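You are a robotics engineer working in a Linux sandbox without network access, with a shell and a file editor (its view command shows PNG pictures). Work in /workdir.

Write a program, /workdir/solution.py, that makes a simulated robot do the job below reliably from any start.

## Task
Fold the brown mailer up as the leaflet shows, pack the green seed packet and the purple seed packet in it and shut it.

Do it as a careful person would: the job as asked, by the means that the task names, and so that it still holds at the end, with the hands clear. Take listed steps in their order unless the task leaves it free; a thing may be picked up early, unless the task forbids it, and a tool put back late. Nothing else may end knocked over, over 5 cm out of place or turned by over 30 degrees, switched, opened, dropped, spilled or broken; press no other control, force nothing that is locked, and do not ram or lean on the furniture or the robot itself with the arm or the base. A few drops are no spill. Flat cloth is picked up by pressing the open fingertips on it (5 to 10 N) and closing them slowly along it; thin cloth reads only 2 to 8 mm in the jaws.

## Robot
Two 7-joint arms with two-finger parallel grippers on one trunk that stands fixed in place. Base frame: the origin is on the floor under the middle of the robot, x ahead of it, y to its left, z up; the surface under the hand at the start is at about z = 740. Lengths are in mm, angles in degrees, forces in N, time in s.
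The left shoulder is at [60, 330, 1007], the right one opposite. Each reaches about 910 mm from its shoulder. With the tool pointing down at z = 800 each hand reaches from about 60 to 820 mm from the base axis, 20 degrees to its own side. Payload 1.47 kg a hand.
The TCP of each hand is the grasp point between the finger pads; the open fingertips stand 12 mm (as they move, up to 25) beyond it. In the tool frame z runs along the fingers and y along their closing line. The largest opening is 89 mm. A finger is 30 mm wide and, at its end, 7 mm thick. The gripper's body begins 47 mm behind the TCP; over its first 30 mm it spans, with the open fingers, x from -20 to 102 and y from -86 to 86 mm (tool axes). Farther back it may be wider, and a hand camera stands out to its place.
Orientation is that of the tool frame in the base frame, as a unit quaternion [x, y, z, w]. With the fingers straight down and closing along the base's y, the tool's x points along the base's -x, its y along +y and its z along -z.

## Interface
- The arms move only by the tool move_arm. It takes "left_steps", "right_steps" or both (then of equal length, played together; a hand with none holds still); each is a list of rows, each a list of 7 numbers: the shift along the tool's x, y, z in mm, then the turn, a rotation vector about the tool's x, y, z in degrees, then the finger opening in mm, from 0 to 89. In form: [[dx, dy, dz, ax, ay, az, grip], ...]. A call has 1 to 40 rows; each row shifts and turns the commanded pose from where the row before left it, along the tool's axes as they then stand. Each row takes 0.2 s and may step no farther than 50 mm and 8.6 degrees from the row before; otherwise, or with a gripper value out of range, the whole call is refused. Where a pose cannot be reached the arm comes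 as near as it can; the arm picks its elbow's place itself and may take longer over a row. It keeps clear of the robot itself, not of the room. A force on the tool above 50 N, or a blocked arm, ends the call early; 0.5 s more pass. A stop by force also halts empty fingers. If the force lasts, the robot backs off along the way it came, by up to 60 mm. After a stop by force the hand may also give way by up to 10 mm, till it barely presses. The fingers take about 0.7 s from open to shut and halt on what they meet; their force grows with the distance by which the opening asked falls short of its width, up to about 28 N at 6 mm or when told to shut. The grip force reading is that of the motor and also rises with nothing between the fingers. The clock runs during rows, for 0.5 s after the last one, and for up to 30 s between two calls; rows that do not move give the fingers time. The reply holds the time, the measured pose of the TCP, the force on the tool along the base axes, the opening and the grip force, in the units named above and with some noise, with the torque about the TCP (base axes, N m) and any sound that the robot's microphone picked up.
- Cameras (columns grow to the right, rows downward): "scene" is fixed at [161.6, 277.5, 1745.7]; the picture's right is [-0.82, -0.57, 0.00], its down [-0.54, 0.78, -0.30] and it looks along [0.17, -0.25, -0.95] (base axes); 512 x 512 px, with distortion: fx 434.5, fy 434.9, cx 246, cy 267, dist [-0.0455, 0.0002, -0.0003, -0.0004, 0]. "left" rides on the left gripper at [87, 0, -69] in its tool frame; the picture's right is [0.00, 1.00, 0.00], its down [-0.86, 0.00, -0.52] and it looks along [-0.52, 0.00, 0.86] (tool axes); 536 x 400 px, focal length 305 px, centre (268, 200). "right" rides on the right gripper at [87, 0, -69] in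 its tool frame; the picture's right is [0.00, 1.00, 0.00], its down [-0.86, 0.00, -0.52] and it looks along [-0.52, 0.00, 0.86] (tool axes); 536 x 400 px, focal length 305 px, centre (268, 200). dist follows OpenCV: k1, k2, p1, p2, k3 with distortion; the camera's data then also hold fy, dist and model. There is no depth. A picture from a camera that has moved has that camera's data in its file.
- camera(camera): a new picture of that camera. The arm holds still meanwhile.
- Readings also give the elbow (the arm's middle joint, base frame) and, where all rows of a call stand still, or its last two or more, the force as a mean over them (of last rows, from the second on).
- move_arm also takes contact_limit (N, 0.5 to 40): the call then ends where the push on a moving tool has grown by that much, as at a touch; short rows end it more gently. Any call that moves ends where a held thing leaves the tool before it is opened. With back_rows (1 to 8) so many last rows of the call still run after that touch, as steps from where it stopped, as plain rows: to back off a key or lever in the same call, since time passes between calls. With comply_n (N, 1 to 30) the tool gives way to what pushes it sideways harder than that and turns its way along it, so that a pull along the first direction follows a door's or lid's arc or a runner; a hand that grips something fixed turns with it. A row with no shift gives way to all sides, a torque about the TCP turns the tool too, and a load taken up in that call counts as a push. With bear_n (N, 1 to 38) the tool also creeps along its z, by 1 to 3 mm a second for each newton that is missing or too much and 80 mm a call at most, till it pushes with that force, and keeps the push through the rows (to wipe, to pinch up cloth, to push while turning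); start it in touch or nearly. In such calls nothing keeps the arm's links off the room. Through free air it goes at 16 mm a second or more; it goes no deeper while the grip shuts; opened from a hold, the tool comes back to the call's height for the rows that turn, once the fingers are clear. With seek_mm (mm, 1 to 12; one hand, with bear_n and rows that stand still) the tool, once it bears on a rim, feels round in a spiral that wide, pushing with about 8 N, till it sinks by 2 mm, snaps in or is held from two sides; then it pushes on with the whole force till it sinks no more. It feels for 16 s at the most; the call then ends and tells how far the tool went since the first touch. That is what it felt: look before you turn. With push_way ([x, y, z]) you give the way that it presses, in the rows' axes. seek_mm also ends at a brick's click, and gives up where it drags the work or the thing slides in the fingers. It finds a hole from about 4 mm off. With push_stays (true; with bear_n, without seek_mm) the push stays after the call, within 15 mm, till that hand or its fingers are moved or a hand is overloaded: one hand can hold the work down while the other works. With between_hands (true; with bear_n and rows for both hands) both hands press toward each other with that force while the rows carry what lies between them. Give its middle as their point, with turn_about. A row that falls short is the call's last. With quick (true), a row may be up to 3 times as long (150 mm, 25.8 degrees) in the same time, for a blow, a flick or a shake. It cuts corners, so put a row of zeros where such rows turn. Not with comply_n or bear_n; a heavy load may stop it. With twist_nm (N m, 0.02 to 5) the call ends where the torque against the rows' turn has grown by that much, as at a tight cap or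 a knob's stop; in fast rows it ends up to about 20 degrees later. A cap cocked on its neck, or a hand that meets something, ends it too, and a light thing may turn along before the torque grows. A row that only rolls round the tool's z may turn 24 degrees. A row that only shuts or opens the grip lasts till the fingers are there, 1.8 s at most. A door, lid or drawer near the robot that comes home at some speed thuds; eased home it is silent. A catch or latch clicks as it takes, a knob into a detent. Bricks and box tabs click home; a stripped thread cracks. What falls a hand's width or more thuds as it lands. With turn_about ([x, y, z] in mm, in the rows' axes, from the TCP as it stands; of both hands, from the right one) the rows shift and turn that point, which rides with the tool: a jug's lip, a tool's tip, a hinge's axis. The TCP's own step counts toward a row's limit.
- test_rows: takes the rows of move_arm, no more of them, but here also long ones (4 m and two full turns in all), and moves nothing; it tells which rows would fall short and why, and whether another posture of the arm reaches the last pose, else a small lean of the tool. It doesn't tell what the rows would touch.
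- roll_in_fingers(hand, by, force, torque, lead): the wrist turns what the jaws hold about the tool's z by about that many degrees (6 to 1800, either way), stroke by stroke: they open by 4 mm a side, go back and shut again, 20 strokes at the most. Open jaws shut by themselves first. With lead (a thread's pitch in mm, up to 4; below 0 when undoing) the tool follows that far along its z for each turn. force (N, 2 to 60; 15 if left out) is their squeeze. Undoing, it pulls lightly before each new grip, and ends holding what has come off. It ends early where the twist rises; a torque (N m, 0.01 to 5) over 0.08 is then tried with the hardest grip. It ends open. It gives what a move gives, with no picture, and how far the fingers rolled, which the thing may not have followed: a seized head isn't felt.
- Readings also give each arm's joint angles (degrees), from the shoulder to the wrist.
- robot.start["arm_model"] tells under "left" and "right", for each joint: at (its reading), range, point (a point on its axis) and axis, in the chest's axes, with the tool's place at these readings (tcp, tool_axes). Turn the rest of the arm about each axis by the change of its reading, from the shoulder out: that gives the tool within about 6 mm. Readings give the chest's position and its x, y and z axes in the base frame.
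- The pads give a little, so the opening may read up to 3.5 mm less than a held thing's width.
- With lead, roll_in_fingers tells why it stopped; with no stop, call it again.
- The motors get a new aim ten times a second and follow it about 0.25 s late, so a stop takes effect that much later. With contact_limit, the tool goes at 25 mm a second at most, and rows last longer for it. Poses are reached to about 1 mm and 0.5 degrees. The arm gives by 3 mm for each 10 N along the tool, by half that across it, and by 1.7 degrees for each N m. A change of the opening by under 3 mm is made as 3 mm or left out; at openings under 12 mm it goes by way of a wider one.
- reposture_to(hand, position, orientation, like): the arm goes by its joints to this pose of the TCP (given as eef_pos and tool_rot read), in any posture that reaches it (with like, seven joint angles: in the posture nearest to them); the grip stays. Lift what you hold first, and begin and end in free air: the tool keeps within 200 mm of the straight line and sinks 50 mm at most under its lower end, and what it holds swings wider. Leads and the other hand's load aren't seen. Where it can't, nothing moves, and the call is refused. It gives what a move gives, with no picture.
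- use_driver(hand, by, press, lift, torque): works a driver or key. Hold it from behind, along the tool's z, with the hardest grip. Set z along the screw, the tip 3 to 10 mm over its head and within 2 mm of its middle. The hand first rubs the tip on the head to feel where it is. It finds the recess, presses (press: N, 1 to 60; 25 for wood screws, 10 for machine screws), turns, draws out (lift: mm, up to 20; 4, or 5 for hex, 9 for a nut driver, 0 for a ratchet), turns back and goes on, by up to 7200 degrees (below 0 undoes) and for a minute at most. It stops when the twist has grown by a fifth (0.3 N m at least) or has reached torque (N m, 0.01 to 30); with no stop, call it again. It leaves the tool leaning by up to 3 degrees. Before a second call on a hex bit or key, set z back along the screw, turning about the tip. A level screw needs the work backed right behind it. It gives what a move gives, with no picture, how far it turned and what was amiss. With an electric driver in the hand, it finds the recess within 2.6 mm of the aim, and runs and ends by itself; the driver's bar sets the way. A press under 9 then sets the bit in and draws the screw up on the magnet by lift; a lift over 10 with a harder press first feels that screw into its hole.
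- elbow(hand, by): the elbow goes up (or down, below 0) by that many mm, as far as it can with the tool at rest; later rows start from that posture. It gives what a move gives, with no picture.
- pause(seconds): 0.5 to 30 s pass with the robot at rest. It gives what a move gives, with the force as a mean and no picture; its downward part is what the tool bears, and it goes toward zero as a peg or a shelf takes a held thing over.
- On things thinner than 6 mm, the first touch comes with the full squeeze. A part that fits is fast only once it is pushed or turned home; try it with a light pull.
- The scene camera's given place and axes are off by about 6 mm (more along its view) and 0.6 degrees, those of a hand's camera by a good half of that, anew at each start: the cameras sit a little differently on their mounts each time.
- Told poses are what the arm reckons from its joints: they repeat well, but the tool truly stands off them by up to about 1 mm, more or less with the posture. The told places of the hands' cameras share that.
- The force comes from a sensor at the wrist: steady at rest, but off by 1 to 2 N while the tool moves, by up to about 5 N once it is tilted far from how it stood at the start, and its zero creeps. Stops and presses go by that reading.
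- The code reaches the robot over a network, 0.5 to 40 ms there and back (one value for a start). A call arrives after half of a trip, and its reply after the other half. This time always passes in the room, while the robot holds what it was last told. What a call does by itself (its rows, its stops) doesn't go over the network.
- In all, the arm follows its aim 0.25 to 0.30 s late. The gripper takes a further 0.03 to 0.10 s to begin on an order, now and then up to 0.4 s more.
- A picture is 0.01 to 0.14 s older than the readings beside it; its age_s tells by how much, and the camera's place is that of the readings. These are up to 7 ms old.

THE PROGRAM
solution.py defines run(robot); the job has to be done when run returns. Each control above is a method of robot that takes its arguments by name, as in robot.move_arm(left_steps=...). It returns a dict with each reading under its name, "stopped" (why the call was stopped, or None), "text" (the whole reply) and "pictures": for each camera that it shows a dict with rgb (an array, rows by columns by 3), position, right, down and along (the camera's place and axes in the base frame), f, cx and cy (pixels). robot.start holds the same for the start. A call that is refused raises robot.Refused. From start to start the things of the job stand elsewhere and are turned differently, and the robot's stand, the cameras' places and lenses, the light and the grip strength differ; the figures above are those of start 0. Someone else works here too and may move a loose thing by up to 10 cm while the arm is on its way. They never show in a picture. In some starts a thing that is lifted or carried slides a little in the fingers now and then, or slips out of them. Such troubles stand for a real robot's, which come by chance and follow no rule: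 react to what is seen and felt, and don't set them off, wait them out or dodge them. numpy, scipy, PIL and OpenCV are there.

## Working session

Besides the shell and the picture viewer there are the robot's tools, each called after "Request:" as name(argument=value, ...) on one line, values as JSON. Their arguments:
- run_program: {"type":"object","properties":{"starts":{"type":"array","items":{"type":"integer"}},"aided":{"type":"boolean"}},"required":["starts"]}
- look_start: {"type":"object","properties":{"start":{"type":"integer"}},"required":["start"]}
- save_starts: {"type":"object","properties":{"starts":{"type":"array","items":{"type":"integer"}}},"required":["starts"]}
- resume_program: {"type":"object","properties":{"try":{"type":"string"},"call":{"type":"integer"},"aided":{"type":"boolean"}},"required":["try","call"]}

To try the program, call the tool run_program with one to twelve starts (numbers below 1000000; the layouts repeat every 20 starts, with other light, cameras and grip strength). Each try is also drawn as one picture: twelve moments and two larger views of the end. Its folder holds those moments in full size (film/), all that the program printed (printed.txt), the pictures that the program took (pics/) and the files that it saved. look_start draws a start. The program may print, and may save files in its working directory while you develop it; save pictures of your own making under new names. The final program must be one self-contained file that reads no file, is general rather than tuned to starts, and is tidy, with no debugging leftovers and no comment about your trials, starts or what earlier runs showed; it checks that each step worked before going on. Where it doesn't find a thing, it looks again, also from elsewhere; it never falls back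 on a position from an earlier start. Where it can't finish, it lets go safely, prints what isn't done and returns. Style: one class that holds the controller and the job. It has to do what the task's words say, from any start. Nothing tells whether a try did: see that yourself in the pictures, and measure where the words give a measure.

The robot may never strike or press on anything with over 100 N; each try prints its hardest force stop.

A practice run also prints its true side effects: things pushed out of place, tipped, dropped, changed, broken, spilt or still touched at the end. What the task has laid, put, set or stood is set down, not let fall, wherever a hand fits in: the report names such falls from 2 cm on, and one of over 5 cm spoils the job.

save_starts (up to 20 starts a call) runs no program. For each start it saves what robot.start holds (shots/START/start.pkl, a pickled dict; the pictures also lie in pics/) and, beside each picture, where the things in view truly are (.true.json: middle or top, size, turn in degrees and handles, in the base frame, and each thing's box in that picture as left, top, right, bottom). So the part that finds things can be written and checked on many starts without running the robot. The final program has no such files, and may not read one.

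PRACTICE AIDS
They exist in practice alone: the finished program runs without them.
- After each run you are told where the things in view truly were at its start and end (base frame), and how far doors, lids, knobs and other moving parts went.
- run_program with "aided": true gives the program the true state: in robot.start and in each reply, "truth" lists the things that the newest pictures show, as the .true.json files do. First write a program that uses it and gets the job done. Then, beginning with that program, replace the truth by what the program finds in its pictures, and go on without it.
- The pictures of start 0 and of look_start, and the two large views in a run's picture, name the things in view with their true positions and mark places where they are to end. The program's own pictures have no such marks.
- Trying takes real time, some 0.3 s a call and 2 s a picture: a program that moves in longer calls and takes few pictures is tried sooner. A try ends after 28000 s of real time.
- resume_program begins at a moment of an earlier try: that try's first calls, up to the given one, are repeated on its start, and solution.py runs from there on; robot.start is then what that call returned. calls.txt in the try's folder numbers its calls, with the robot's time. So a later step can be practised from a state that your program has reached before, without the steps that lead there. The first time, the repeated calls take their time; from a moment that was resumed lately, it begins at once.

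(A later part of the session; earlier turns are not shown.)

```bash
cd /workdir; cat src/e_job.py
```

```text
    # ---------------------------------------------------------------- holding the mailer

    def hover(self, hand, pose):
        """Takes a hand to a mailer-frame pose, and makes sure there that the mailer hasn't moved."""
        for _ in range(3):
            place = self.place
            self.travel(hand, self.world(pose))
            if self.duty[OTHER[hand]]:
                return
            if not self.glance(hand):
                self.look(hand)
            elif np.abs(self.place - place).max() < 5:
                self.place = place
                return
        raise RuntimeError('the mailer does not keep its place')

    def hold(self, hand, pose, push):
        """Presses the mailer down on the table."""
        self.hover(hand, moved(pose, 55 * Z))
        self.go(hand, [moved(pose, 15 * Z)], step=20)
        self.tare(hand)
        self.duty[hand] = 'press'
        self.go(hand, [moved(pose, -8 * Z)], step=4, limit=3)
        self.bear(hand, push)
        return lowest_tip(self.local(self.measured(hand)))[2] - lowest_tip(pose)[2]

    def pinch(self, hand):
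        """Takes the front wall between the fingers; the other hand then lets go of it."""
        if self.duty[hand] == 'pinch':
            return
        s = SIGN[hand]
        pose = opened(wall_pinch(s), 40)
        entry = moved(pose, -30 * cosd(self.angles['front wall']) * X)
        self.hover(hand, moved(entry, (0, 14 * s, 60)))
        self.duty[hand] = 'pinch'
        self.ease(hand, [entry], limit=8)
        self.go(hand, [opened(pose, 14)])
        self.tare(hand)
        if not 1.2 < self.set_grip(hand, 0) < 6:
            raise RuntimeError('the fingers missed the front wall')
        self.angles['front wall'] = 90.0
        if self.duty[OTHER[hand]] == 'pinch':
            self.let_go(OTHER[hand])
        self.bear(hand, 8, level=False)

    def let_go(self, hand):
        if self.duty[hand] == 'pinch':
            self.nudge(hand, 2 * Z)
            self.set_grip(hand, 30)
            self.nudge(hand, (0, 15 * SIGN[hand], 65), step=20)
        elif self.duty[hand]:
            self.bear(hand, 5)
            self.nudge(hand, 45 * Z, step=12)
        self.duty[hand] = None

    def bring(self, place):
        """Slides the mailer to a place: by its front wall, or pressed under both hands while flat."""
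        hands = self.carriers(place)
        if len(hands) == 1:
            self.pinch(hands[0])
            self.withdraw(OTHER[hands[0]])
            self.nudge(hands[0], 3 * Z)
        else:
            for hand in hands:
                self.hold(hand, slide_hold(SIGN[hand]), 8)
        places = self.place + np.linspace(0, 1, 7)[1:, None] * (place - self.place)
        self.move({hand: [self.world(self.local(self.aim[hand]), p) for p in places] for hand in hands},
                  step=12, sweep=4)
        self.place = place
        for hand in hands:
            if self.duty[hand] == 'press':
                self.let_go(hand)
            elif self.reading[hand + '_width'] < 1.2:
                raise RuntimeError('the front wall slipped out of the fingers')
            else:
                self.bear(hand, 8, level=False)
        self.look(self.idle_hand())

    def drive_home(self, hand, poses, most, seconds):
        """Drives a fold on until it resists, and holds it there so that the crease sets."""
        for pose in poses:
            self.go(hand, [pose], step=8)
            if np.linalg.norm(self.force(hand)) > most:
                break
        self.reading = self.robot.pause(seconds=seconds)

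    def check(self, name, least):
        if self.angles[name] < least:
            raise RuntimeError(f'the {name} stands at {self.angles[name]:.0f} degrees only')

    # ---------------------------------------------------------------------------- folding

    def fold_front(self, attempt):
        """A pad bites the front wall's edge and lifts it; the finger then folds it well over."""
        if attempt:
            self.look('right', ('front wall', 0, 100))
        hand = self.station('front', SIGN)
        s, holder = SIGN[hand], OTHER[hand]
        height = self.hold(holder, BASE_HOLD, 25) + 0.9
        if abs(height) > 1.5 and not attempt:
            self.table += height
            self.calibrate()
        self.travel(hand, self.world(moved(front_bite(s), (-6, 0, 70))))
        self.glance(hand)
        if self.angles['front wall'] < 25 and not any(self.lift_edge(hand, bite) for bite in (11, 13, 15)):
            raise RuntimeError('the front wall does not come up')
        start = max(15, self.angles['front wall'] - 15)
        self.go(hand, [moved(front_push(s, start), (-14, 0, 30)), moved(front_push(s, start), -8 * X)], step=15)
        self.tare(hand)
        self.go(hand, [front_push(s, a) for a in np.arange(start, 141, 5)], step=8)
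        self.drive_home(hand, [front_push(s, a) for a in (145, 149, 153, 157)], 15, 15 + 5 * attempt)
        self.go(hand, [front_push(s, a) for a in range(145, 60, -10)], step=12)
        self.nudge(hand, 60 * Z)
        self.angles.update({'front wall': 85.0, 'left front ear': -14.0, 'right front ear': -14.0})
        self.look(hand, ('front wall', 0, 100))
        self.check('front wall', 72)
        self.let_go(holder)

    def lift_edge(self, hand, bite):
        """True if the edge has stayed on the pad all the way up."""
        pose = moved(front_bite(SIGN[hand]), -6 * X)
        self.go(hand, [moved(pose, 25 * Z), moved(pose, 5 * Z)], step=15)
        self.tare(hand)
        self.nudge(hand, -6 * Z, step=3)
        self.bear(hand, 2.5, level=False)
        self.nudge(hand, 6 * X, step=3)
        for _ in range(10):
            push, _, weight = self.force(hand) * (-1, 1, 1)
            missing = bite - (push - 0.5 * max(0, weight))
            if missing < 0.7:
                break
            self.nudge(hand, (min(2, 0.6 * missing), 0, np.clip(0.2 * (weight - 2), -0.5, 0.5)))
        pose = self.local(self.aim[hand])
        self.go(hand, [moved(pose, (60 - 60 * cosd(a), 0, 60 * sind(a) + 1)) for a in (12, 24, 36, 48)], step=20)
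        lifted = self.force(hand)[0] < -1.2
        self.nudge(hand, (-38, 0, 0), step=10)
        return lifted

    def fold_back(self, attempt):
        """The crease is broken by swinging the base up; then the wall is pushed well over."""
        self.look('right' if attempt else self.idle_hand(), ('back wall', 0, 100), ('front wall', 40, 100))
        hand = self.station('back', SIGN)
        s, holder = SIGN[hand], OTHER[hand]
        self.pinch(hand)
        self.look(holder)
        if self.angles['back wall'] < 25:
            self.hold(holder, back_hold(-s), 18)
            grasp = moved(self.local(self.aim[hand]), 2 * Z)
            self.go(hand, [base_raised(grasp, a) for a in range(0, 101, 10)], step=15, rest=10)
            self.go(hand, [base_raised(grasp, a) for a in range(90, 29, -10)], step=15)
            self.let_go(holder)
            self.go(hand, [base_raised(grasp, a) for a in (20, 10, 0)], step=10)
            self.angles['back wall'] = 40.0
            self.look(holder, ('back wall', 0, 70))
            self.check('back wall', 25)
        self.hold(holder, side_hold(-s), 25)
        self.let_go(hand)
        self.look(hand)
        start = min(self.angles['back wall'] - 8, 65)
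        entry = back_entry(s, start)
        self.travel(hand, self.world(entry[0]))
        self.go(hand, entry[1:])
        self.tare(hand)
        self.go(hand, [back_push(s, a) for a in np.arange(start, 141, 5)], step=15)
        self.drive_home(hand, [back_push(s, a) for a in (145, 149, 153, 157)], 13, 15 + 5 * attempt)
        self.go(hand, back_retreat(s), step=12)
        self.angles.update({'back wall': 85.0, 'left back ear': -7.0, 'right back ear': -7.0})
        self.look(hand, ('back wall', 20, 100))
        self.check('back wall', 80)
        self.pinch(hand)
        self.let_go(holder)

    def idle_hand(self):
        return min(SIGN, key=lambda hand: (self.duty[hand] is not None, -SIGN[hand] * self.place[1]))

    def take_up(self, step, sides, *folds):
        """Readies a step on one of these sides: the mailer placed, and pinched by the other hand."""
        hand = self.station(step, sides)
        self.pinch(OTHER[hand])
        self.look(hand, *((f'{hand} {name}', low, high) for name, low, high in folds))
        return hand

    def sides_without(self, part):
        return [side for side in SIGN if f'{side} {part}' not in self.done]

    def fold_ears(self, attempt):
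        """A fingertip sweeps each ear of one side almost flat against its wall."""
        if attempt:
            self.look(self.idle_hand())
        hand = self.take_up('ears', self.sides_without('ears'), ('front ear', -50, 120), ('back ear', -50, 120))
        self.turn_ears_in(hand)
        self.done.add(f'{hand} ears')

    def turn_ears_in(self, hand):
        s, ears = SIGN[hand], {f'{hand} back ear': 1, f'{hand} front ear': -1}
        for seconds in (6, 20, 30):
            short = [name for name in ears if self.angles[name] < 85]
            if not short:
                return
            for name in short:
                start = np.clip(self.angles[name] - 25, -60, 30)
                way = [ear_push(s, ears[name], a) for a in (*np.linspace(start, 90, 10), *range(95, 166, 10))]
                self.travel(hand, self.world(ear_entry(s, ears[name], start)))
                self.go(hand, way[:1], step=15)
                self.go(hand, way[1:], step=10)
                self.reading = self.robot.pause(seconds=seconds)
                self.go(hand, way[-2:9:-1] + [moved(way[10], (0, 15 * s, 5)), moved(way[10], (0, 60 * s, 70))], step=15)
                self.angles[name] = 92.0
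            self.look(hand, *((name, -50, 120) for name in ears))
        for name in ears:
            self.check(name, 80)

    def fold_side(self, attempt):
        """Stands one side wall up, rolls its inner wall down over the ears and seats the tab."""
        sides = self.sides_without('side')
        if attempt:
            self.look(self.idle_hand(), *((f'{side} {part}', 0, 100) for side in sides for part in ('wall', 'inner wall')))
        hand = self.take_up('side', sides)
        wall, clicks = f'{hand} wall', self.clicks
        if self.angles[wall] < 30:
            self.look(hand, (f'{hand} front ear', 40, 120), (f'{hand} back ear', 40, 120))
            self.turn_ears_in(hand)
        if self.angles[wall] < 80 and len(sides) == 2:
            self.right_back_wall(hand)
        if self.angles[wall] < 30:
            self.stand_side_up(hand)
        if self.angles[wall] < 80:
            self.roll_side_in(hand, 10 + 5 * attempt)
        self.seat_tab(hand, clicks)
        self.done.add(f'{hand} side')

    def right_back_wall(self, hand):
        """While the back wall leans back, its ears stand in the way of the rims."""
        way = back_righting(SIGN[hand])
        self.travel(hand, self.world(way[0]))
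        self.go(hand, way[1:], step=15, rest=25)
        self.go(hand, way[-2::-1], step=20)
        self.angles['back wall'] = 85.0

    def stand_side_up(self, hand):
        """The holding hand tips the mailer, so that the other can get under its side."""
        s, holder, wall = SIGN[hand], OTHER[hand], f'{hand} wall'
        sweep, grasp = side_sweep(s), self.local(self.aim[holder])
        self.travel(hand, self.world(moved(sweep[0], 60 * Z)))
        tilted = moved(swung(grasp, -78.5 * s * Y, turn(X, 10 * s)), 2 * Z)
        self.move({hand: [self.world(sweep[0])], holder: [self.world(tilted)]}, step=15, sweep=3)
        self.go(hand, sweep[1:2], step=10)
        self.move({hand: [self.world(sweep[2])], holder: [self.world(grasp)]}, sweep=3)
        self.bear(holder, 12, level=False)
        self.go(hand, sweep[3:5], step=10)
        self.ease(hand, sweep[5:], limit=15, rest=15)
        self.go(hand, sweep[-2:5:-1] + [side_pose(s, 130, 100, 45, 0), side_pose(s, 170, 130, 45, 0)], step=15)
        self.angles.update({wall: 50.0, f'{hand} rim': 35.0, f'{hand} inner wall': 5.0})
        self.look(hand, (wall, 0, 90), (f'{hand} inner wall', 0, 70))
        self.check(wall, 30)

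    def roll_side_in(self, hand, seconds):
        """The rim's crease is set first: it then presses the tab into its slot as that comes over it."""
        s, wall = SIGN[hand], f'{hand} wall'
        catch = side_catch(s)
        self.travel(hand, self.world(moved(catch[0], (0, 10 * s, 55))))
        self.go(hand, catch[:1], step=15)
        self.tare(hand)
        self.ease(hand, catch[1:], limit=15)
        self.drive_home(hand, rim_crease(s), 10, seconds)
        for pose in side_roll(s):
            self.ease(hand, [pose], limit=20, sweep=4)
        self.set_grip(hand, 0)
        self.go(hand, side_clamp(s), sweep=2, rest=1)
        self.set_grip(hand, 25)
        self.nudge(hand, 66 * Z, step=20)
        self.angles.update({f'{hand} {part}': 90.0 for part in ('wall', 'rim', 'inner wall', 'front ear', 'back ear')})
        self.look(hand, (wall, 30, 94))
        if self.angles[wall] < 80:
            self.angles.update({f'{hand} rim': 55.0, f'{hand} inner wall': 60.0})
            raise RuntimeError(f'the {hand} side springs open again')

    def seat_tab(self, hand, clicks):
        """Presses on the rim till the tab has clicked home."""
        seat = side_seat(SIGN[hand])
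        self.travel(hand, self.world(moved(seat, 30 * Z)))
        self.go(hand, [moved(seat, 3 * Z)], step=8)
        self.tare(hand)
        self.bear(hand, 22, level=False)
        if self.clicks == clicks:
            self.bear(hand, 34, level=False)
        self.nudge(hand, 40 * Z, step=15)
        self.angles['back wall'] = 90.0
        self.look(hand, (f'{hand} wall', 30, 94))
        self.check(f'{hand} wall', 85)

    # ---------------------------------------------------------------------------- packing

    def seek_packet(self, colour):
        """Looks over the table, from several places, for a packet that isn't where it was."""
        self.packets.pop(colour, None)
        for hand, y, x in (('right', -150, 440), ('left', 250, 440), ('right', -300, 520), ('right', 30, 360)):
            if not self.duty[hand]:
                self.note_packets(self.overview({hand: y}, x))
            if colour in self.packets:
                return
        raise RuntimeError(f'the {colour} packet is not in sight')

    def grips_for(self, colour, hands):
        """(hand, pose) of the grips on a packet that the arms can make, the roomiest first."""
        x, y, yaw = self.packets[colour]
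        grips = []
        for hand, way in ((hand, yaw + half) for hand in hands for half in (0, 180)):
            pose = packet_grip(x, y, way, self.table, 76)
            spare = self.spare(hand, [pose, moved(pose, 70 * Z)]).min()
            corners = box_points(hand_boxes(pose), CORNERS)
            room = min((corners[:, 2] - self.table - map_value(self.heights, corners)).min(), 0)
            room += min(box_distances(hand_boxes(pose), mailer_points(self.shape())).min() - 10, 0) * 10
            if spare > 5:
                far = np.linalg.norm(pose[0] - self.arms[hand]['point'][0])
                grips.append((room + min(spare, 30) - far / 10, hand, pose))
        return [grip[1:] for grip in sorted(grips, key=lambda grip: -grip[0])]

    def pick(self, colour, hands):
        """Lifts a packet a little off the table with one of these hands, and returns that hand."""
        for height in (70, 110, 55, 150):
            if colour not in self.packets:
                self.seek_packet(colour)
            grips = self.grips_for(colour, hands)
            if not grips:
                raise RuntimeError(f'the {colour} packet is out of reach')
            hand, pose = grips[0]
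            self.let_go(hand)
            self.travel(hand, moved(pose, height * Z))
            found = self.find_packet(self.snap(hand), colour)
            if not found:
                del self.packets[colour]
                continue
            x, y, yaw = self.packets[colour] = found[0][1]
            aimed = bearing(pose[1][:, 0])
            grip = packet_grip(x, y, aimed + wrap(2 * (yaw - aimed)) / 2, self.table, 76)
            if np.linalg.norm(grip[0] - pose[0]) < 20:
                break
        else:
            raise RuntimeError(f'the {colour} packet does not keep its place')
        self.move({hand: [moved(grip, 30 * Z)]}, step=20)
        if not self.move({hand: [grip]}, limit=6):
            raise RuntimeError(f'the fingers met something at the {colour} packet')
        self.load[hand] = colour
        if abs(self.set_grip(hand, 44) - PACKET[1]) > 5:
            raise RuntimeError(f'the fingers missed the {colour} packet')
        self.move({hand: [moved(self.aim[hand], 28 * Z)]}, step=10)
        return hand

    def slide_in_hand(self, hand):
        """How far the held packet has slid toward the camera and downward."""
        view, (position, axes, _) = self.snap(hand), self.measured(hand)
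        level = axes @ turn(Y, 15)
        middle = position + reach(PACKET[1]) * axes[:, 2] - 2 * level[:, 2]
        patches = self.blobs(view, self.load[hand])
        if not patches or self.reading[hand + '_width'] < PACKET[1] - 6:
            raise RuntimeError('the packet is no longer in the fingers')
        outline = max(patches, key=cv2.contourArea)
        (along, sunk, _), _ = self.climb(
            lambda v: self.packet_overlap(view, outline, middle + level @ vec(v[0], 0, v[1]), level @ turn(Y, v[2])),
            np.zeros(3), (5, 4, 6))
        return along, sunk

    def set_down(self, hand, grip, sunk):
        """Lowers the held packet until it rests, near the base-frame grip, and lets it go."""
        self.move({hand: [moved(grip, (10 + max(0, sunk)) * Z)]}, limit=4) and \
            self.move({hand: [moved(grip, -3 * Z)]}, step=3, limit=4)
        if self.measured(hand)[0][2] > grip[0][2] + 25:
            self.move({hand: [moved(self.aim[hand], 12 * Z)]})
            return False
        self.set_grip(hand, 62)
        self.load[hand] = None
        self.move({hand: [moved(self.aim[hand], 75 * Z)]}, step=20)
        return True

    def park(self, colour, room, place):
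        """Moves a packet to a free spot; room maps the distance from what must stay clear."""
        hand = self.pick(colour, SIGN)
        taken = self.with_packets(self.heights) > 0
        room = np.minimum.reduce([room, distance_to(taken), distance_to(~self.support) + 10,
                                  distance_to(map_of(mailer_points(self.shape())))])
        spots = MAP_POINTS[::3, ::3][room[::3, ::3] > 60]
        worth = np.minimum(np.linalg.norm(spots - place[:2], axis=1), 380) \
            - 0.3 * np.linalg.norm(spots - self.packets[colour][:2], axis=1)
        grips = [packet_grip(x, y, bearing(vec(x, y, 0) - self.arms[hand]['point'][0]) + aside, self.table + 6, 44)
                 for x, y in spots[np.argsort(-worth)][:90:3] for aside in (0, 45, -45, 90, -90)]
        goals = [moved(grip, 22 * Z) for grip, room in zip(grips, self.clearances(hand, grips)) if room.min() > 0]
        self.travel(hand, *goals[:20])
        self.set_down(hand, moved(self.aim[hand], -28 * Z), 10)
        self.packets[colour] = vec(*self.aim[hand][0][:2], bearing(self.aim[hand][1][:, 0]))
        self.note_packets([self.snap(hand)])

    def pack(self, attempt):
        """Lays the next packet in the middle of the box, the second on the first."""
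        colour = next(c for c in COLOURS if c not in self.packed)
        bottom = CARD + PACKET[2] * len(self.packed)
        if attempt:
            self.look(self.idle_hand())
        if colour not in self.packets:
            self.seek_packet(colour)
        hands = sorted({hand for hand, _ in self.grips_for(colour, SIGN)},
                       key=lambda h: -SIGN[h] * (self.packets[colour][1] - self.place[1]))
        hand = self.station('pack', hands[:1] or ['right'])
        other = OTHER[hand]
        for h in SIGN:
            self.let_go(h)
        self.look(other)
        self.pick(colour, [hand])
        self.glance(other)
        self.withdraw(other)
        self.travel(hand, *(self.world(packet_grip(0, 165 * SIGN[hand], 180, z, 44)) for z in (28, 75)))
        for _ in range(3):
            along, sunk = self.slide_in_hand(hand)
            self.travel(hand, self.world(packet_grip(along - 12, 0, 180, 82 + max(0, sunk), 44)))
            along, sunk = self.slide_in_hand(hand)
            grip = self.world(packet_grip(1 + along, 0, 180, bottom, 44))
            self.move({hand: [moved(grip, (self.aim[hand][0][2] - grip[0][2]) * Z)]})
            if self.set_down(hand, grip, sunk):
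                break
        else:
            raise RuntimeError(f'the {colour} packet does not go in')
        self.look(hand)
        self.packed.append(colour)

    # --------------------------------------------------------------------------- shutting

    def turn_wing_in(self, hand):
        s, name = SIGN[hand], f'{hand} wing'
        for seconds in (5, 20, 30):
            if self.angles[name] >= 89:
                return
            start = np.clip(self.angles[name] - 25, 0, 45)
            way = [wing_push(s, a, self.angles['lid']) for a in (*np.linspace(start, 90, 8), *range(95, 166, 10))]
            entry = moved(way[0], 14 * X)
            self.travel(hand, self.world(moved(entry, (0, 40 * s, 10))))
            self.go(hand, [entry] + way, step=10)
            self.reading = self.robot.pause(seconds=seconds)
            self.go(hand, way[-2:7:-1] + [moved(way[8], (0, 15 * s, 5)), moved(way[8], (0, 70 * s, 45))], step=15)
            self.angles[name] = 93.0
            self.look(hand, ('lid', -30, 30), (name, 0, 120))
        self.check(name, 86)

    def fold_wing(self, attempt):
        """Folds the first wing; its side is then free for a hand that holds the box by the rim."""
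        if attempt:
            self.look(self.idle_hand())
        hand = self.take_up('wing', [OTHER[self.station('lid', SIGN)]], ('wing', 0, 120))
        self.turn_wing_in(hand)
        self.done.add(f'{hand} wing')

    def shut(self, attempt):
        """Folds the other wing, creases the flap, tucks it in and presses the lid home."""
        hand = self.sides_without('wing')[0]
        s, holder = SIGN[hand], OTHER[hand]
        if attempt:
            self.look(hand, ('lid', -50, 94), ('flap', 0, 110), (f'{hand} wing', 0, 120))
        if self.angles[f'{hand} wing'] < 45:
            self.station('lid', [hand])
        self.hold(holder, rim_hold(-s), 22)
        self.let_go(hand)
        self.look(hand)
        self.turn_wing_in(hand)
        if self.angles['flap'] < 45:
            self.crease_flap(hand)
        if self.angles['lid'] < 20:
            self.tip_lid(hand)
        lid, flap = self.angles['lid'], self.angles['flap']
        entry = tuck_grip(s, lid, flap, np.interp(lid + flap, (90, 150), (-20, 10)), slack=16)
        self.travel(hand, self.world(moved(entry, 45 * Z)))
        self.ease(hand, [entry], limit=8)
        self.ease(hand, tuck_way(s), step=5, sweep=4)
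        self.ease(hand, lid_way(s), step=5, sweep=4)
        self.go(hand, [lid_press(s, 94, 80, 0)], step=2, limit=6)
        self.nudge(hand, 60 * Z, step=15)
        self.angles.update({'lid': 90.0, 'flap': 90.0})
        self.let_go(holder)
        self.look(hand, ('lid', 10, 94))
        self.check('lid', 86)

    def crease_flap(self, hand):
        """Pinches the flap and lays the lid back under it."""
        s, lid = SIGN[hand], self.angles['lid']
        pose = flap_pinch(s, lid, lid + self.angles['flap'], 40)
        self.travel(hand, self.world(moved(pose, -50 * pose[1][:, 2])))
        self.ease(hand, [pose], limit=8)
        if not 1.2 < self.set_grip(hand, 0) < 6:
            raise RuntimeError('the fingers missed the flap')
        tilt = lid + self.angles['flap']
        self.go(hand, [flap_pinch(s, lid + k * (-90 - lid), tilt + k * (30 - tilt)) for k in np.linspace(0, 1, 11)],
                step=12, rest=15)
        self.go(hand, [flap_pinch(s, a, 28) for a in range(-80, -39, 10)], step=15)
        self.set_grip(hand, 30)
        self.move({hand: [moved(self.aim[hand], -50 * self.aim[hand][1][:, 2])]})
        self.angles.update({'lid': -40.0, 'flap': 64.0})
        self.look(hand, ('lid', -70, 20), ('flap', 0, 100))
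        self.check('flap', 45)

    def tip_lid(self, hand):
        """Pushes the lid far enough forward that it stays leaning over the box."""
        start = self.angles['lid']
        entry = moved(lid_push(start), 14 * X)
        self.travel(hand, self.world(moved(entry, 70 * Z)))
        self.go(hand, [entry], step=20)
        self.go(hand, [lid_push(a) for a in np.linspace(start, 70, 10)], step=15, rest=5)
        self.go(hand, [lid_push(a) for a in range(60, 11, -12)] + [moved(lid_push(12), (10, 0, 50))], step=15)
        self.angles['lid'] = 29.0
        self.look(hand, ('lid', -30, 60), ('flap', 30, 100))
        self.check('lid', 18)

    # ---------------------------------------------------------------------------- the job

    def steps(self):
        return [('find the mailer', lambda attempt: self.survey()),
                ('fold the front wall up', self.fold_front),
                ('fold the back wall up', self.fold_back),
                ('turn the first two ears in', self.fold_ears),
                ('turn the other two ears in', self.fold_ears),
                ('fold the first side', self.fold_side),
                ('fold the second side', self.fold_side),
                ('pack the green packet', self.pack),
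                ('pack the purple packet', self.pack),
                ('fold the first wing', self.fold_wing),
                ('shut the lid', self.shut)]

    def perform(self, title, step):
        """Tries a step several times, each try from a fresh look. True once it has worked."""
        for attempt in range(5):
            try:
                step(attempt)
                self.shunned = []
                return True
            except (RuntimeError, self.robot.Refused) as trouble:
                print(f'{title}: {trouble}')
                self.back_off()
        return False

    def run(self):
        left = self.steps()
        while left and self.perform(*left[0]):
            left.pop(0)
        for hand in SIGN:
            self.withdraw(hand)
        print('Not done: ' + ', '.join(title for title, _ in left) if left else 'The mailer is packed and shut.')


def run(robot):
    Packer(robot).run()
```

```bash
cd /workdir; cat src/a_geometry.py src/c_motion.py
```

```text
"""Folds a roll-end mailer from its flat blank, packs two seed packets in it and shuts it.

Lengths are in mm, angles in degrees, forces in N. A hand pose is a tuple (TCP, tool axes,
finger opening). The mailer frame has its origin on the table under the middle of the base
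panel, with u toward the lid, v to the left and z up; a place is its (x, y, yaw) on the table.
"""
import re

import cv2
import numpy as np
from scipy.optimize import minimize
from scipy.spatial.transform import Rotation

SIGN = {'left': 1, 'right': -1}
OTHER = {'left': 'right', 'right': 'left'}
COLOURS = ('green', 'purple')
X, Y, Z = np.eye(3)


# ------------------------------------------------------------------------------- geometry

def vec(*values):
    return np.array(values, float)


def sind(angle):
    return np.sin(np.radians(angle))


def cosd(angle):
    return np.cos(np.radians(angle))


def unit(v):
    return v / np.maximum(np.linalg.norm(v, axis=-1, keepdims=True), 1e-9)


def dot(a, b):
    return (a * b).sum(-1)


def wrap(angle):
    return (angle + 180) % 360 - 180


def bearing(v):
    return np.degrees(np.arctan2(v[..., 1], v[..., 0]))


def turn(axis, angle):
    """Rotation matrix about a unit axis, or a stack of them for an array of angles."""
    x, y, z = axis
    cross = np.array([[0, -z, y], [z, 0, -x], [-y, x, 0]], float)
    angle = np.asarray(angle, float)[..., None, None]
    return np.eye(3) + sind(angle) * cross + (1 - cosd(angle)) * (cross @ cross)


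def turn_between(a, b):
    """Rotation vector, in the axes a, that leads from the axes a to the axes b."""
    return Rotation.from_matrix(a.T @ b).as_rotvec(degrees=True)


def between(start, goal, count):
    """Poses in equal steps from start (left out) to goal, all with the goal's opening."""
    twist = turn_between(start[1], goal[1])
    return [(start[0] + k * (goal[0] - start[0]),
             start[1] @ Rotation.from_rotvec(k * twist, degrees=True).as_matrix(), goal[2])
            for k in np.arange(1, count + 1) / count]


def steps_between(start, goal, step, sweep):
    """How many steps of at most that many mm and degrees lead from one pose to another."""
    return int(max(np.linalg.norm(goal[0] - start[0]) / step,
                   np.linalg.norm(turn_between(start[1], goal[1])) / sweep) - 1e-6) + 1


def grid(*axes):
    return np.stack(np.meshgrid(*axes, indexing='ij'), -1).reshape(-1, len(axes)).astype(float)


def spread(points, places):
    """Mailer-frame points as they lie at each of the places, z counted from the table."""
    places = np.atleast_2d(places)
    return points @ turn(Z, -places[:, 2]) + (places * (1, 1, 0))[:, None]


def apart(places, place):
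    """How far places lie from another, a degree counting as much as 2.5 mm."""
    return np.linalg.norm((places - place) * (1, 1, 2.5), axis=-1)


def sample(image, pixels, outside=0):
    """Interpolated values of an image at an array of (column, row) points."""
    flat = pixels.reshape(-1, 2).astype(np.float32)
    padded = np.pad(flat, ((0, 1000 - len(flat) % 1000), (0, 0))).reshape(-1, 1000, 2)
    values = cv2.remap(image, padded, None, cv2.INTER_LINEAR, borderValue=outside)
    return values.reshape(-1)[:len(flat)].reshape(pixels.shape[:-1])


# ----------------------------------------------------------------------------- the mailer

def cut_pattern():
    """Panels of the blank: name -> (parent, point on the hinge, hinge axis, flat outline)."""
    def mirrored(half):
        return half + [(u, -v) for u, v in half[::-1]]

    panels = {
        'base': (None, (0, 0), X, mirrored([(-49, 78.5), (49, 78.5)])),
        'front wall': ('base', (-49, 0), Y,
                       mirrored([(-49, 75), (-109, 75), (-109, 10.5), (-101.5, 7.5), (-99, 2)])),
        'back wall': ('base', (49, 0), -Y, mirrored([(49, 75), (110, 75)])),
        'lid': ('back wall', (110, 0), -Y, mirrored([(110, 67), (204.5, 67)])),
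        'flap': ('lid', (204.5, 0), -Y,
                 mirrored([(204.5, 62), (239, 62), (248, 59), (254.5, 51.5), (257.5, 42)])),
    }
    ear = [(52, 75), (52, 115), (55, 119), (91.5, 119), (106.5, 93), (107, 75)]
    wing = [(113, 67), (113.5, 77), (119.5, 90), (133, 104.5), (151, 118), (178.5, 118), (197, 67)]
    for side, s in SIGN.items():
        for name, parent, hinge, outline in (
                ('front ear', 'front wall', 75, [(-u, v) for u, v in ear]),
                ('back ear', 'back wall', 75, ear),
                ('wall', 'base', 78.5, [(-50, 78.5), (50, 78.5), (50, 139.5), (-50, 139.5)]),
                ('rim', side + ' wall', 139.5, [(-46, 139.5), (46, 139.5), (46, 146), (-46, 146)]),
                ('inner wall', side + ' rim', 146, [(-46, 146), (46, 146), (43, 204), (-43, 204)]),
                ('wing', 'lid', 67, wing)):
            panels[f'{side} {name}'] = (parent, (0, s * hinge), s * X, [(u, s * v) for u, v in outline])
    return panels


CARD = 3.0
PANELS = cut_pattern()
NAMES = list(PANELS)
PLAN_CORNER = vec(-115, -210)
PACKET = vec(80, 52, 18)


def draw_plan():
    """The flat blank as a 1 mm map of panel numbers, -1 beside the card."""
    plan = np.full((420, 380), -1, np.int32)
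    for number, (*_, outline) in enumerate(PANELS.values()):
        cv2.fillPoly(plan, [np.round(outline - PLAN_CORNER).astype(np.int32)], number)
    return plan


PLAN = draw_plan()


def panel_at(flat):
    column, row = np.moveaxis(np.round(flat[..., :2] - PLAN_CORNER), -1, 0)
    return PLAN[np.clip(row, 0, 419).astype(int), np.clip(column, 0, 379).astype(int)]


def outline_samples():
    """Points along all panels' edges: panel number, flat point, outward normal, flutes showing."""
    found = []
    for number, (*_, outline) in enumerate(PANELS.values()):
        corners = np.c_[outline, np.full(len(outline), CARD / 2)]
        way_round = np.sign(cv2.contourArea(np.float32(outline), True))
        for a, b in zip(corners, np.roll(corners, -1, 0)):
            count = max(1, round(np.linalg.norm(b - a) / 5))
            normal = way_round * np.cross(unit(b - a), Z)
            found += [(number, a + (b - a) * (k + 0.5) / count, normal) for k in range(count)]
    numbers, points, normals = map(np.array, zip(*found))
    return numbers, points, normals, (panel_at(points + 1.6 * normals) < 0) & (np.abs(normals[:, 0]) > 0.7)


def face_samples(spacing):
    """Points all over the panels: panel number, flat point."""
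    points = grid(np.arange(-105, 260, spacing), np.arange(-200, 205, spacing), [CARD / 2])
    numbers = panel_at(points)
    return numbers[numbers >= 0], points[numbers >= 0]


EDGE_PANEL, EDGE_POINT, EDGE_NORMAL, EDGE_FLUTED = outline_samples()
FACE_PANEL, FACE_POINT = face_samples(16)


def folded(angles):
    """Rotations and shifts that take each panel from the flat blank to the given fold angles."""
    rotations, shifts = [np.eye(3)], [np.zeros(3)]
    for name in NAMES[1:]:
        parent, hinge, axis, _ = PANELS[name]
        rotation, shift = rotations[NAMES.index(parent)], shifts[NAMES.index(parent)]
        bend, hinge = turn(axis, angles.get(name, 0)), vec(*hinge, CARD / 2)
        rotations.append(rotation @ bend)
        shifts.append(rotation @ (hinge - bend @ hinge) + shift)
    return np.array(rotations), np.array(shifts)


def carried(shape, numbers, flat_points):
    rotations, shifts = shape
    return np.einsum('nij,nj->ni', rotations[numbers], flat_points) + shifts[numbers]


def mailer_points(shape):
    return np.vstack([carried(shape, EDGE_PANEL[::2], EDGE_POINT[::2]), carried(shape, FACE_PANEL, FACE_POINT)])


def hanging_on(name):
    """Numbers of a panel and of all that are hinged to it further out."""
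    return [NAMES.index(name)] + [n for child in NAMES if PANELS[child][0] == name for n in hanging_on(child)]


def card_depth(shape, eye, rays):
    """How far each ray runs from the eye till it meets card; infinite where it meets none."""
    rotations, shifts = shape
    origin = np.einsum('kji,kj->ki', rotations, eye - shifts)[:, None]
    rays = rays @ rotations
    depth = (CARD / 2 - origin[..., 2]) / (rays[..., 2] + 1e-9)
    hit = panel_at(origin + depth[..., None] * rays) == np.arange(len(NAMES))[:, None]
    return np.where(hit & (depth > 0), depth, np.inf).min(0)


# ------------------------------------------------------------------------------- the hand

CAMERA_AT = vec(87, 0, -69)
CAMERA_AXES = np.array([Y, (-cosd(31), 0, -sind(31)), (-sind(31), 0, cosd(31))])
ARM_RADIUS = 42
CORNERS = grid((-1, 1), (-1, 1), (-1, 1))
SKIN = np.array([p for p in grid((-1, 0, 1), (-1, 0, 1), (-1, -0.5, 0, 0.5, 1)) if abs(p).max() == 1])


def reach(opening):
    """How far the fingertips stand beyond the TCP."""
    return np.sqrt(55 ** 2 - (opening / 2 - 9) ** 2) - 30


def hand_boxes(pose):
    """The hand at a pose as boxes (middles, half sizes, axes); the last is the camera."""
    def bar(start, end, half_x, half_y):
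        along = vec(0, *end) - vec(0, *start)
        axes = np.column_stack([X, np.cross(unit(along), X), unit(along)])
        return vec(0, *start) + along / 2, (half_x, half_y, np.linalg.norm(along) / 2), axes

    position, axes, opening = pose
    tip, half, square = reach(opening), opening / 2, np.eye(3)
    knuckle_y = np.interp(opening, (0, 45, 89), (46, 65, 79))
    knuckle_z = np.interp(opening, (0, 45, 89), (-38, -50, -68))
    boxes = []
    for s in (-1, 1):
        boxes += [((0, s * (half + 3), tip - 20), (15.5, 3, 20), square),
                  ((0, s * (half + 6), tip - 26), (15.5, 6, 18), square),
                  bar((s * (half + 9), tip - 44), (s * (half + 28), tip - 63), 15, 7),
                  bar((s * (half + 9), tip - 44), (s * 20, -76), 14, 6),
                  bar((s * (half + 24), tip - 61), (s * (knuckle_y + 3), knuckle_z), 7, 6),
                  bar((s * knuckle_y, knuckle_z + 4), (s * 40, -88), 7, 6)]
    boxes += [((4, 0, -70), (25, 50, 23), square), ((1, 0, -122), (35, 48, 30), square),
              ((-46, 0, -101), (13, 17, 22), square), ((0, 0, -215), (38, 38, 65), square),
              ((55, 0, -110), (6, 6, 29), turn(Y, 59)), ((88, 0, -84), (15, 15, 15), turn(Y, -31))]
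    middles, sizes, turns = (np.array(part, float) for part in zip(*boxes))
    return position + middles @ axes.T, sizes, axes @ turns


def box_points(boxes, pattern=SKIN):
    middles, sizes, axes = boxes
    return (middles[:, None] + (pattern * sizes[:, None]) @ axes.transpose(0, 2, 1)).reshape(-1, 3)


def box_distances(boxes, points):
    """Distance of each point from the nearest box; below zero inside one."""
    middles, sizes, axes = boxes
    beyond = np.abs((points.reshape(-1, 3) - middles[:, None]) @ axes) - sizes[:, None]
    distances = np.linalg.norm(np.maximum(beyond, 0), axis=-1) + np.minimum(beyond.max(-1), 0)
    return distances.min(0).reshape(points.shape[:-1])


def arm_room(boxes, links, other_boxes, other_links):
    """Room between each forearm and the other arm, the forearms given as points along them."""
    apart = np.linalg.norm(links[..., None, :] - other_links[..., None, :, :], axis=-1).min(-1) - ARM_RADIUS
    return np.min([apart, box_distances(boxes, other_links), box_distances(other_boxes, links)], (0, -1)) - ARM_RADIUS


def box_depth(boxes, eye, rays, margin):
    """How far each ray runs from the eye till it meets one of the boxes, grown by a margin."""
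    middles, sizes, axes = boxes
    origin, rays = (eye - middles[:, None]) @ axes, rays @ axes + 1e-9
    a, b = (-sizes[:, None] - margin - origin) / rays, (sizes[:, None] + margin - origin) / rays
    enter, leave = np.minimum(a, b).max(-1), np.maximum(a, b).min(-1)
    return np.where((enter < leave) & (enter > 0), enter, np.inf).min(0)


class Packer:
    """The controller and the job. A step that doesn't work out raises RuntimeError."""

    def __init__(self, robot):
        self.robot = robot
        self.reading = robot.start
        self.arms = {hand: self.read_arm(hand) for hand in SIGN}
        self.aim = {hand: self.measured(hand) for hand in SIGN}
        self.zero = {hand: np.zeros(3) for hand in SIGN}
        self.duty = dict.fromkeys(SIGN)
        self.load = dict.fromkeys(SIGN)
        self.clicks = 0
        self.white = {hand: np.ones(3) for hand in SIGN}
        self.mount = {hand: np.zeros(6) for hand in SIGN}
        self.table = 740.0
        self.survey_views = []
        self.blocked = np.ones(MAP_POINTS.shape[:2], bool)
        self.support = ~self.blocked
        self.heights = np.full(self.blocked.shape, 120.0)
        self.place = None
        self.angles = dict.fromkeys(NAMES, 0.0)
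        self.packets = {}
        self.packed = []
        self.done = set()
        self.shunned = []

    # ------------------------------------------------------------------------- kinematics

    def read_arm(self, hand):
        model = self.robot.start['arm_model'][hand]
        chest, axes = vec(*self.robot.start['chest position']), np.array(self.robot.start['chest axes'])
        return dict(at=vec(*model['at']), range=np.array(model['range']),
                    point=np.array(model['point']) @ axes + chest, axis=unit(np.array(model['axis']) @ axes),
                    tcp=vec(*model['tcp']) @ axes + chest, tool=(np.array(model['tool_axes']) @ axes).T)

    def forward(self, hand, joints):
        """TCPs, tool axes, and points and directions of the joints' axes, for rows of joint angles."""
        arm = self.arms[hand]
        rotation, shift = np.tile(np.eye(3), (len(joints), 1, 1)), np.zeros((len(joints), 3))
        points, axes = [], []
        for point, axis, angle in zip(arm['point'], arm['axis'], (joints - arm['at']).T):
            points.append(rotation @ point + shift)
            axes.append(rotation @ axis)
            rotation = rotation @ turn(axis, angle)
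            shift = points[-1] - rotation @ point
        return rotation @ arm['tcp'] + shift, rotation @ arm['tool'], np.stack(points, 1), np.stack(axes, 1)

    def solve(self, hand, positions, tools):
        """Joint angles with the elbow up for rows of tool poses, and the degrees they have to spare."""
        arm = self.arms[hand]
        joints = np.tile(vec(0, 0, 0, 110, 0, 70, 0), (len(positions), 1))
        joints[:, 0] = bearing(positions - 250 * tools[:, :, 2] - arm['point'][0]) * np.sign(arm['axis'][0, 2])
        _, now, _, axes = self.forward(hand, joints)
        joints[:, 6] = np.degrees(np.arctan2(dot(np.cross(now[:, :, 0], tools[:, :, 0]), axes[:, 6]),
                                             dot(now[:, :, 0], tools[:, :, 0])))
        used = [0, 1, 3, 4, 5, 6]
        for _ in range(16):
            tcp, now, points, axes = self.forward(hand, joints)
            miss = np.c_[(positions - tcp) / 300, Rotation.from_matrix(tools @ now.transpose(0, 2, 1)).as_rotvec()]
            slopes = np.concatenate([np.cross(axes, tcp[:, None] - points) / 300, axes], 2)[:, used]
            change = np.degrees(np.linalg.solve(slopes @ slopes.transpose(0, 2, 1) + 1e-3 * np.eye(6),
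                                                slopes @ miss[..., None])[..., 0])
            joints[:, used] += change * np.minimum(1, 20 / (np.abs(change).max(1, keepdims=True) + 1e-9))
        joints[:, 6] = wrap(joints[:, 6])
        # The elbow must not come straight, nor the wrist in line with the forearm.
        low = np.maximum(arm['range'][:, 0], (-180, -180, -180, 22, -180, 5, -180))
        spare = np.minimum(joints - low, arm['range'][:, 1] - joints).min(1)
        wrist_out = np.linalg.norm((points[:, 4:] - arm['point'][0])[..., :2], axis=-1).min(1)
        sound = (np.linalg.norm(miss, axis=1) < 0.01) & (wrist_out > 150) & (points[:, 4:, 0].min(1) > 60)
        return joints, np.where(sound, spare, -1)

    def spare(self, hand, poses):
        return self.solve(hand, np.array([p[0] for p in poses]), np.array([p[1] for p in poses]))[1]

    def joints(self, hand):
        return vec(*self.reading[hand + '_joint angles'])

    def forearm(self, hand, joints):
        """Points along the forearm and the wrist, for rows of joint angles."""
        _, _, points, axes = self.forward(hand, joints)
        up = axes[:, 4:5] * np.sign(dot(axes[:, 4:5], points[:, 3:4] - points[:, 4:5]))[..., None]
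        return np.concatenate([points[:, 4:5] + np.arange(0, 301, 60)[:, None] * up, points[:, 6:]], 1)

    # ----------------------------------------------------------------------------- moving

    def measured(self, hand):
        return (vec(*self.reading[hand + '_eef_pos']), Rotation.from_quat(self.reading[hand + '_tool_rot']).as_matrix(),
                float(np.clip(self.reading[hand + '_width'], 0, 89)))

    def world(self, pose, place=None):
        x, y, yaw = self.place if place is None else place
        return moved(swung(pose, np.zeros(3), turn(Z, yaw)), (x, y, self.table))

    def local(self, pose):
        x, y, yaw = self.place
        return swung(moved(pose, -vec(x, y, self.table)), np.zeros(3), turn(Z, -yaw))

    def tare(self, hand):
        self.zero[hand] = vec(*self.reading[hand + '_wrist_force'])

    def force(self, hand):
        """The force on a hand since it was tared, in the mailer's axes."""
        return turn(Z, -self.place[2]) @ (vec(*self.reading[hand + '_wrist_force']) - self.zero[hand])

    def move(self, paths, step=30, sweep=8, rest=0, limit=None):
        """Leads hands together through base-frame poses. False if a push of limit N ended it."""
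        ends = {hand: [self.aim[hand]] for hand in paths}
        for goals in zip(*paths.values()):
            count = max(steps_between(way[-1], goal, step, sweep) for way, goal in zip(ends.values(), goals))
            for way, goal in zip(ends.values(), goals):
                way += between(way[-1], goal, count)
        ends = {hand: way[1:] + way[-1:] * rest for hand, way in ends.items()}
        options = {} if limit is None else {'contact_limit': limit}
        while any(ends.values()):
            rows = {hand + '_steps': [
                [*map(float, a[1].T @ (b[0] - a[0])), *map(float, turn_between(a[1], b[1])), float(b[2])]
                for a, b in zip([self.aim[hand]] + way, way[:40])] for hand, way in ends.items()}
            self.reading = self.robot.move_arm(**rows, **options)
            self.clicks += 'click' in self.reading['text']
            why = self.reading['stopped'] or ('out of reach' in self.reading['text'] and 'a pose is out of reach')
            row = re.search(r'row (\d+)', why or '')
            played = int(row.group(1)) if row else 40
            self.aim.update({hand: way[:played][-1] for hand, way in ends.items()})
            if why:
                rest_of_way = {hand: way[played - 1:] or way[-1:] for hand, way in ends.items()}
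                return not self.after_stop(why, paths, limit) and self.move(rest_of_way, step, sweep, 0, limit)
            ends = {hand: way[40:] for hand, way in ends.items()}
        return True

    def after_stop(self, why, moving, limit):
        """A stop takes the push off both hands: renews the holder's. True if it was a touch."""
        meant = dict(self.aim)
        self.aim = {hand: opened(self.measured(hand), meant[hand][2]) for hand in SIGN}
        touch = bool(limit) and 'changed' in why
        if 'held thing left' in why:
            if any(self.load[hand] for hand in moving):
                raise RuntimeError('the packet slipped out of the fingers')
        elif not touch:
            raise RuntimeError(why)
        for hand in SIGN:
            if self.duty[hand] and hand not in moving:
                self.move({hand: [meant[hand]]})
        return touch

    def go(self, hand, poses, **options):
        """Leads a hand through mailer-frame poses."""
        return self.move({hand: [self.world(pose) for pose in poses]}, **options)

    def ease(self, hand, poses, limit=12, **options):
        """The same, where nothing should resist."""
        if not self.go(hand, poses, limit=limit, **options):
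            raise RuntimeError(f'the {hand} hand met something in its way')

    def nudge(self, hand, shift, **options):
        return self.go(hand, [moved(self.local(self.aim[hand]), shift)], **options)

    def set_grip(self, hand, opening):
        self.move({hand: [opened(self.aim[hand], opening)]}, rest=3)
        return self.reading[hand + '_width']

    def bear(self, hand, push, level=True):
        """Creeps until the hand presses down with that force; with level, without a side force."""
        give = vec(0.15 * level, 0.15 * level, 0.28)
        for _ in range(8):
            miss = push * Z - self.force(hand)
            if abs(miss[2]) < max(1, 0.15 * push) and np.abs(miss * give).max() < 0.7:
                return
            self.nudge(hand, np.clip(-give * miss, -4, 4))
        if abs(push - self.force(hand)[2]) > max(2, 0.4 * push):
            raise RuntimeError(f'the {hand} hand found nothing to press on')

    def clearances(self, hand, poses):
        """For each base-frame pose: the room to the mailer, the other hand, its arm and the table."""
        other = OTHER[hand]
        mailer = np.zeros((1, 3)) if self.place is None else mailer_points(self.shape())
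        fellow, links = hand_boxes(self.aim[other]), self.forearm(other, self.joints(other)[None])[0]
        joints, spare = self.solve(hand, np.array([p[0] for p in poses]), np.array([p[1] for p in poses]))
        heights = self.with_packets(self.heights)
        for pose, own_links, degrees in zip(poses, self.forearm(hand, joints), spare):
            boxes = hand_boxes(pose)
            if self.load[hand]:
                held = (pose[0] + 17 * pose[1][:, 2], PACKET / 2, pose[1] @ turn(Y, 15))
                boxes = [np.concatenate([part, [extra]]) for part, extra in zip(boxes, held)]
            corners = box_points(boxes, CORNERS)
            yield vec(box_distances(boxes, mailer).min(), box_distances(boxes, box_points(fellow)).min(),
                      arm_room(boxes, own_links, fellow, links) if degrees > 0 else -1000,
                      (corners[:, 2] - self.table - map_value(heights, corners)).min())

    def route(self, hand, goal):
        """A free way to a base-frame pose, or None. The wrist turns as its joints allow."""
        start, first = self.aim[hand], self.joints(hand)
        last, spare = self.solve(hand, goal[0][None], goal[1][None])
        at_start, at_goal = self.clearances(hand, [start, goal])
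        if spare[0] < 3 or (at_goal[:3] < (0, 0, 12)).any():
            return None

        def free(way):
            # A hand that starts or ends in a tight spot may be as close on its way out or in.
            poses = [p for a, b in zip([start] + way, way) for p in between(a, b, steps_between(a, b, 25, 15))]
            for pose, room in zip(poses, self.clearances(hand, poses)):
                allowed = [ends - 3 + 0.15 * np.linalg.norm(pose[0] - end[0])
                           for ends, end in ((at_start, start), (at_goal, goal))]
                if (room < np.minimum(14, np.minimum(*allowed))).any():
                    return False
            return True

        shares = np.linspace(0, 1, 11)
        tools = self.forward(hand, first + shares[:, None] * (last - first))[1]
        tools = [start[1], *Rotation.from_matrix(tools[1:-1]).as_matrix(), goal[1]]
        for back, height, aside in ((0, 0, 0), (0, 110, 0), (0, 180, 0), (70, 0, 0), (70, 180, 0), (0, 260, 0),
                                    (0, 180, 110), (70, 260, 0), (70, 180, 110), (0, 260, 110), (70, 260, 110),
                                    (0, 320, 0), (0, 320, 110), (70, 260, 220), (0, 320, 220)):
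            out, into = (moved(p, -back * (p[0][2] < self.table + 180) * p[1][:, 2]) for p in (start, goal))
            a, b = (p + max(0, self.table + height - p[2]) * Z for p in (out[0], into[0]))
            bulge = aside * unit((self.arms[hand]['point'][0] - (a + b) / 2) * (0.3, 1, 0))
            way = [(a + k * (b - a) + min(1, 4 * k, 4 - 4 * k) * bulge, tool, goal[2] if k else start[2])
                   for k, tool in zip(shares, tools)]
            way = [out, *way, into, goal]
            if free(way):
                return [pose for pose, before in zip(way, [start] + way)
                        if np.linalg.norm(pose[0] - before[0]) > 0.1 or pose[1] is not before[1]] or [goal]
        return None

    def travel(self, hand, *goals):
        """Takes a hand through free air to the first of the base-frame poses that it can get to."""
        for _ in range(2):
            way = next(filter(None, (self.route(hand, goal) for goal in goals)), None)
            if way:
                self.move({hand: way}, step=25 if self.load[hand] else 45, sweep=8.5)
                self.straighten(hand, way[-1])
                self.aim[hand] = opened(self.measured(hand), way[-1][2])
                return
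            if self.duty[OTHER[hand]]:
                break
            self.withdraw(OTHER[hand])
        if self.place is not None:
            self.shunned.append(self.place)
        raise RuntimeError(f'the {hand} hand finds no free way')

    def straighten(self, hand, pose):
        """Takes the arm by its joints to a pose in free air, unless its elbow is up there already."""
        position, axes, _ = pose
        joints = self.solve(hand, position[None], axes[None])[0][0]
        if np.abs(joints - self.joints(hand)).max() > 30 and not self.load[hand]:
            self.reading = self.robot.reposture_to(
                hand=hand, position=position.tolist(), like=joints.tolist(),
                orientation=Rotation.from_matrix(axes).as_quat().tolist())
            self.aim[hand] = opened(pose, self.aim[hand][2])

    def home(self, hand):
        return vec(330, 420 * SIGN[hand], self.table + 330), down(0), self.aim[hand][2]

    def withdraw(self, hand):
        """Takes an idle hand up and out of the way."""
        goal = self.home(hand)
        way = self.route(hand, goal) if np.linalg.norm(self.aim[hand][0] - goal[0]) > 5 else None
        if way:
            self.move({hand: way}, step=45, sweep=8.5)

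    def back_off(self):
        """Lets go of everything and draws both hands out of the work, for a fresh try."""
        for hand in sorted(SIGN, key=lambda h: self.duty[h] is not None):
            try:
                self.aim[hand] = opened(self.measured(hand), self.aim[hand][2])
                if self.load[hand] and self.reading[hand + '_width'] > 10:
                    self.move({hand: [moved(self.aim[hand], (self.table - self.aim[hand][0][2]) * Z)]}, limit=4)
                    self.set_grip(hand, 62)
                elif self.aim[hand][2] < 10 and self.reading[hand + '_width'] > 1.5:
                    self.set_grip(hand, self.reading[hand + '_width'] + 18)
                self.load[hand] = self.duty[hand] = None
                position, axes, _ = self.aim[hand]
                if position[2] < self.table + 200:
                    self.move({hand: [moved(self.aim[hand], 35 * Z - 50 * axes[:, 2])]}, step=12)
            except (RuntimeError, self.robot.Refused) as trouble:
                print(f'backing off: {trouble}')
            self.load[hand] = self.duty[hand] = None
```

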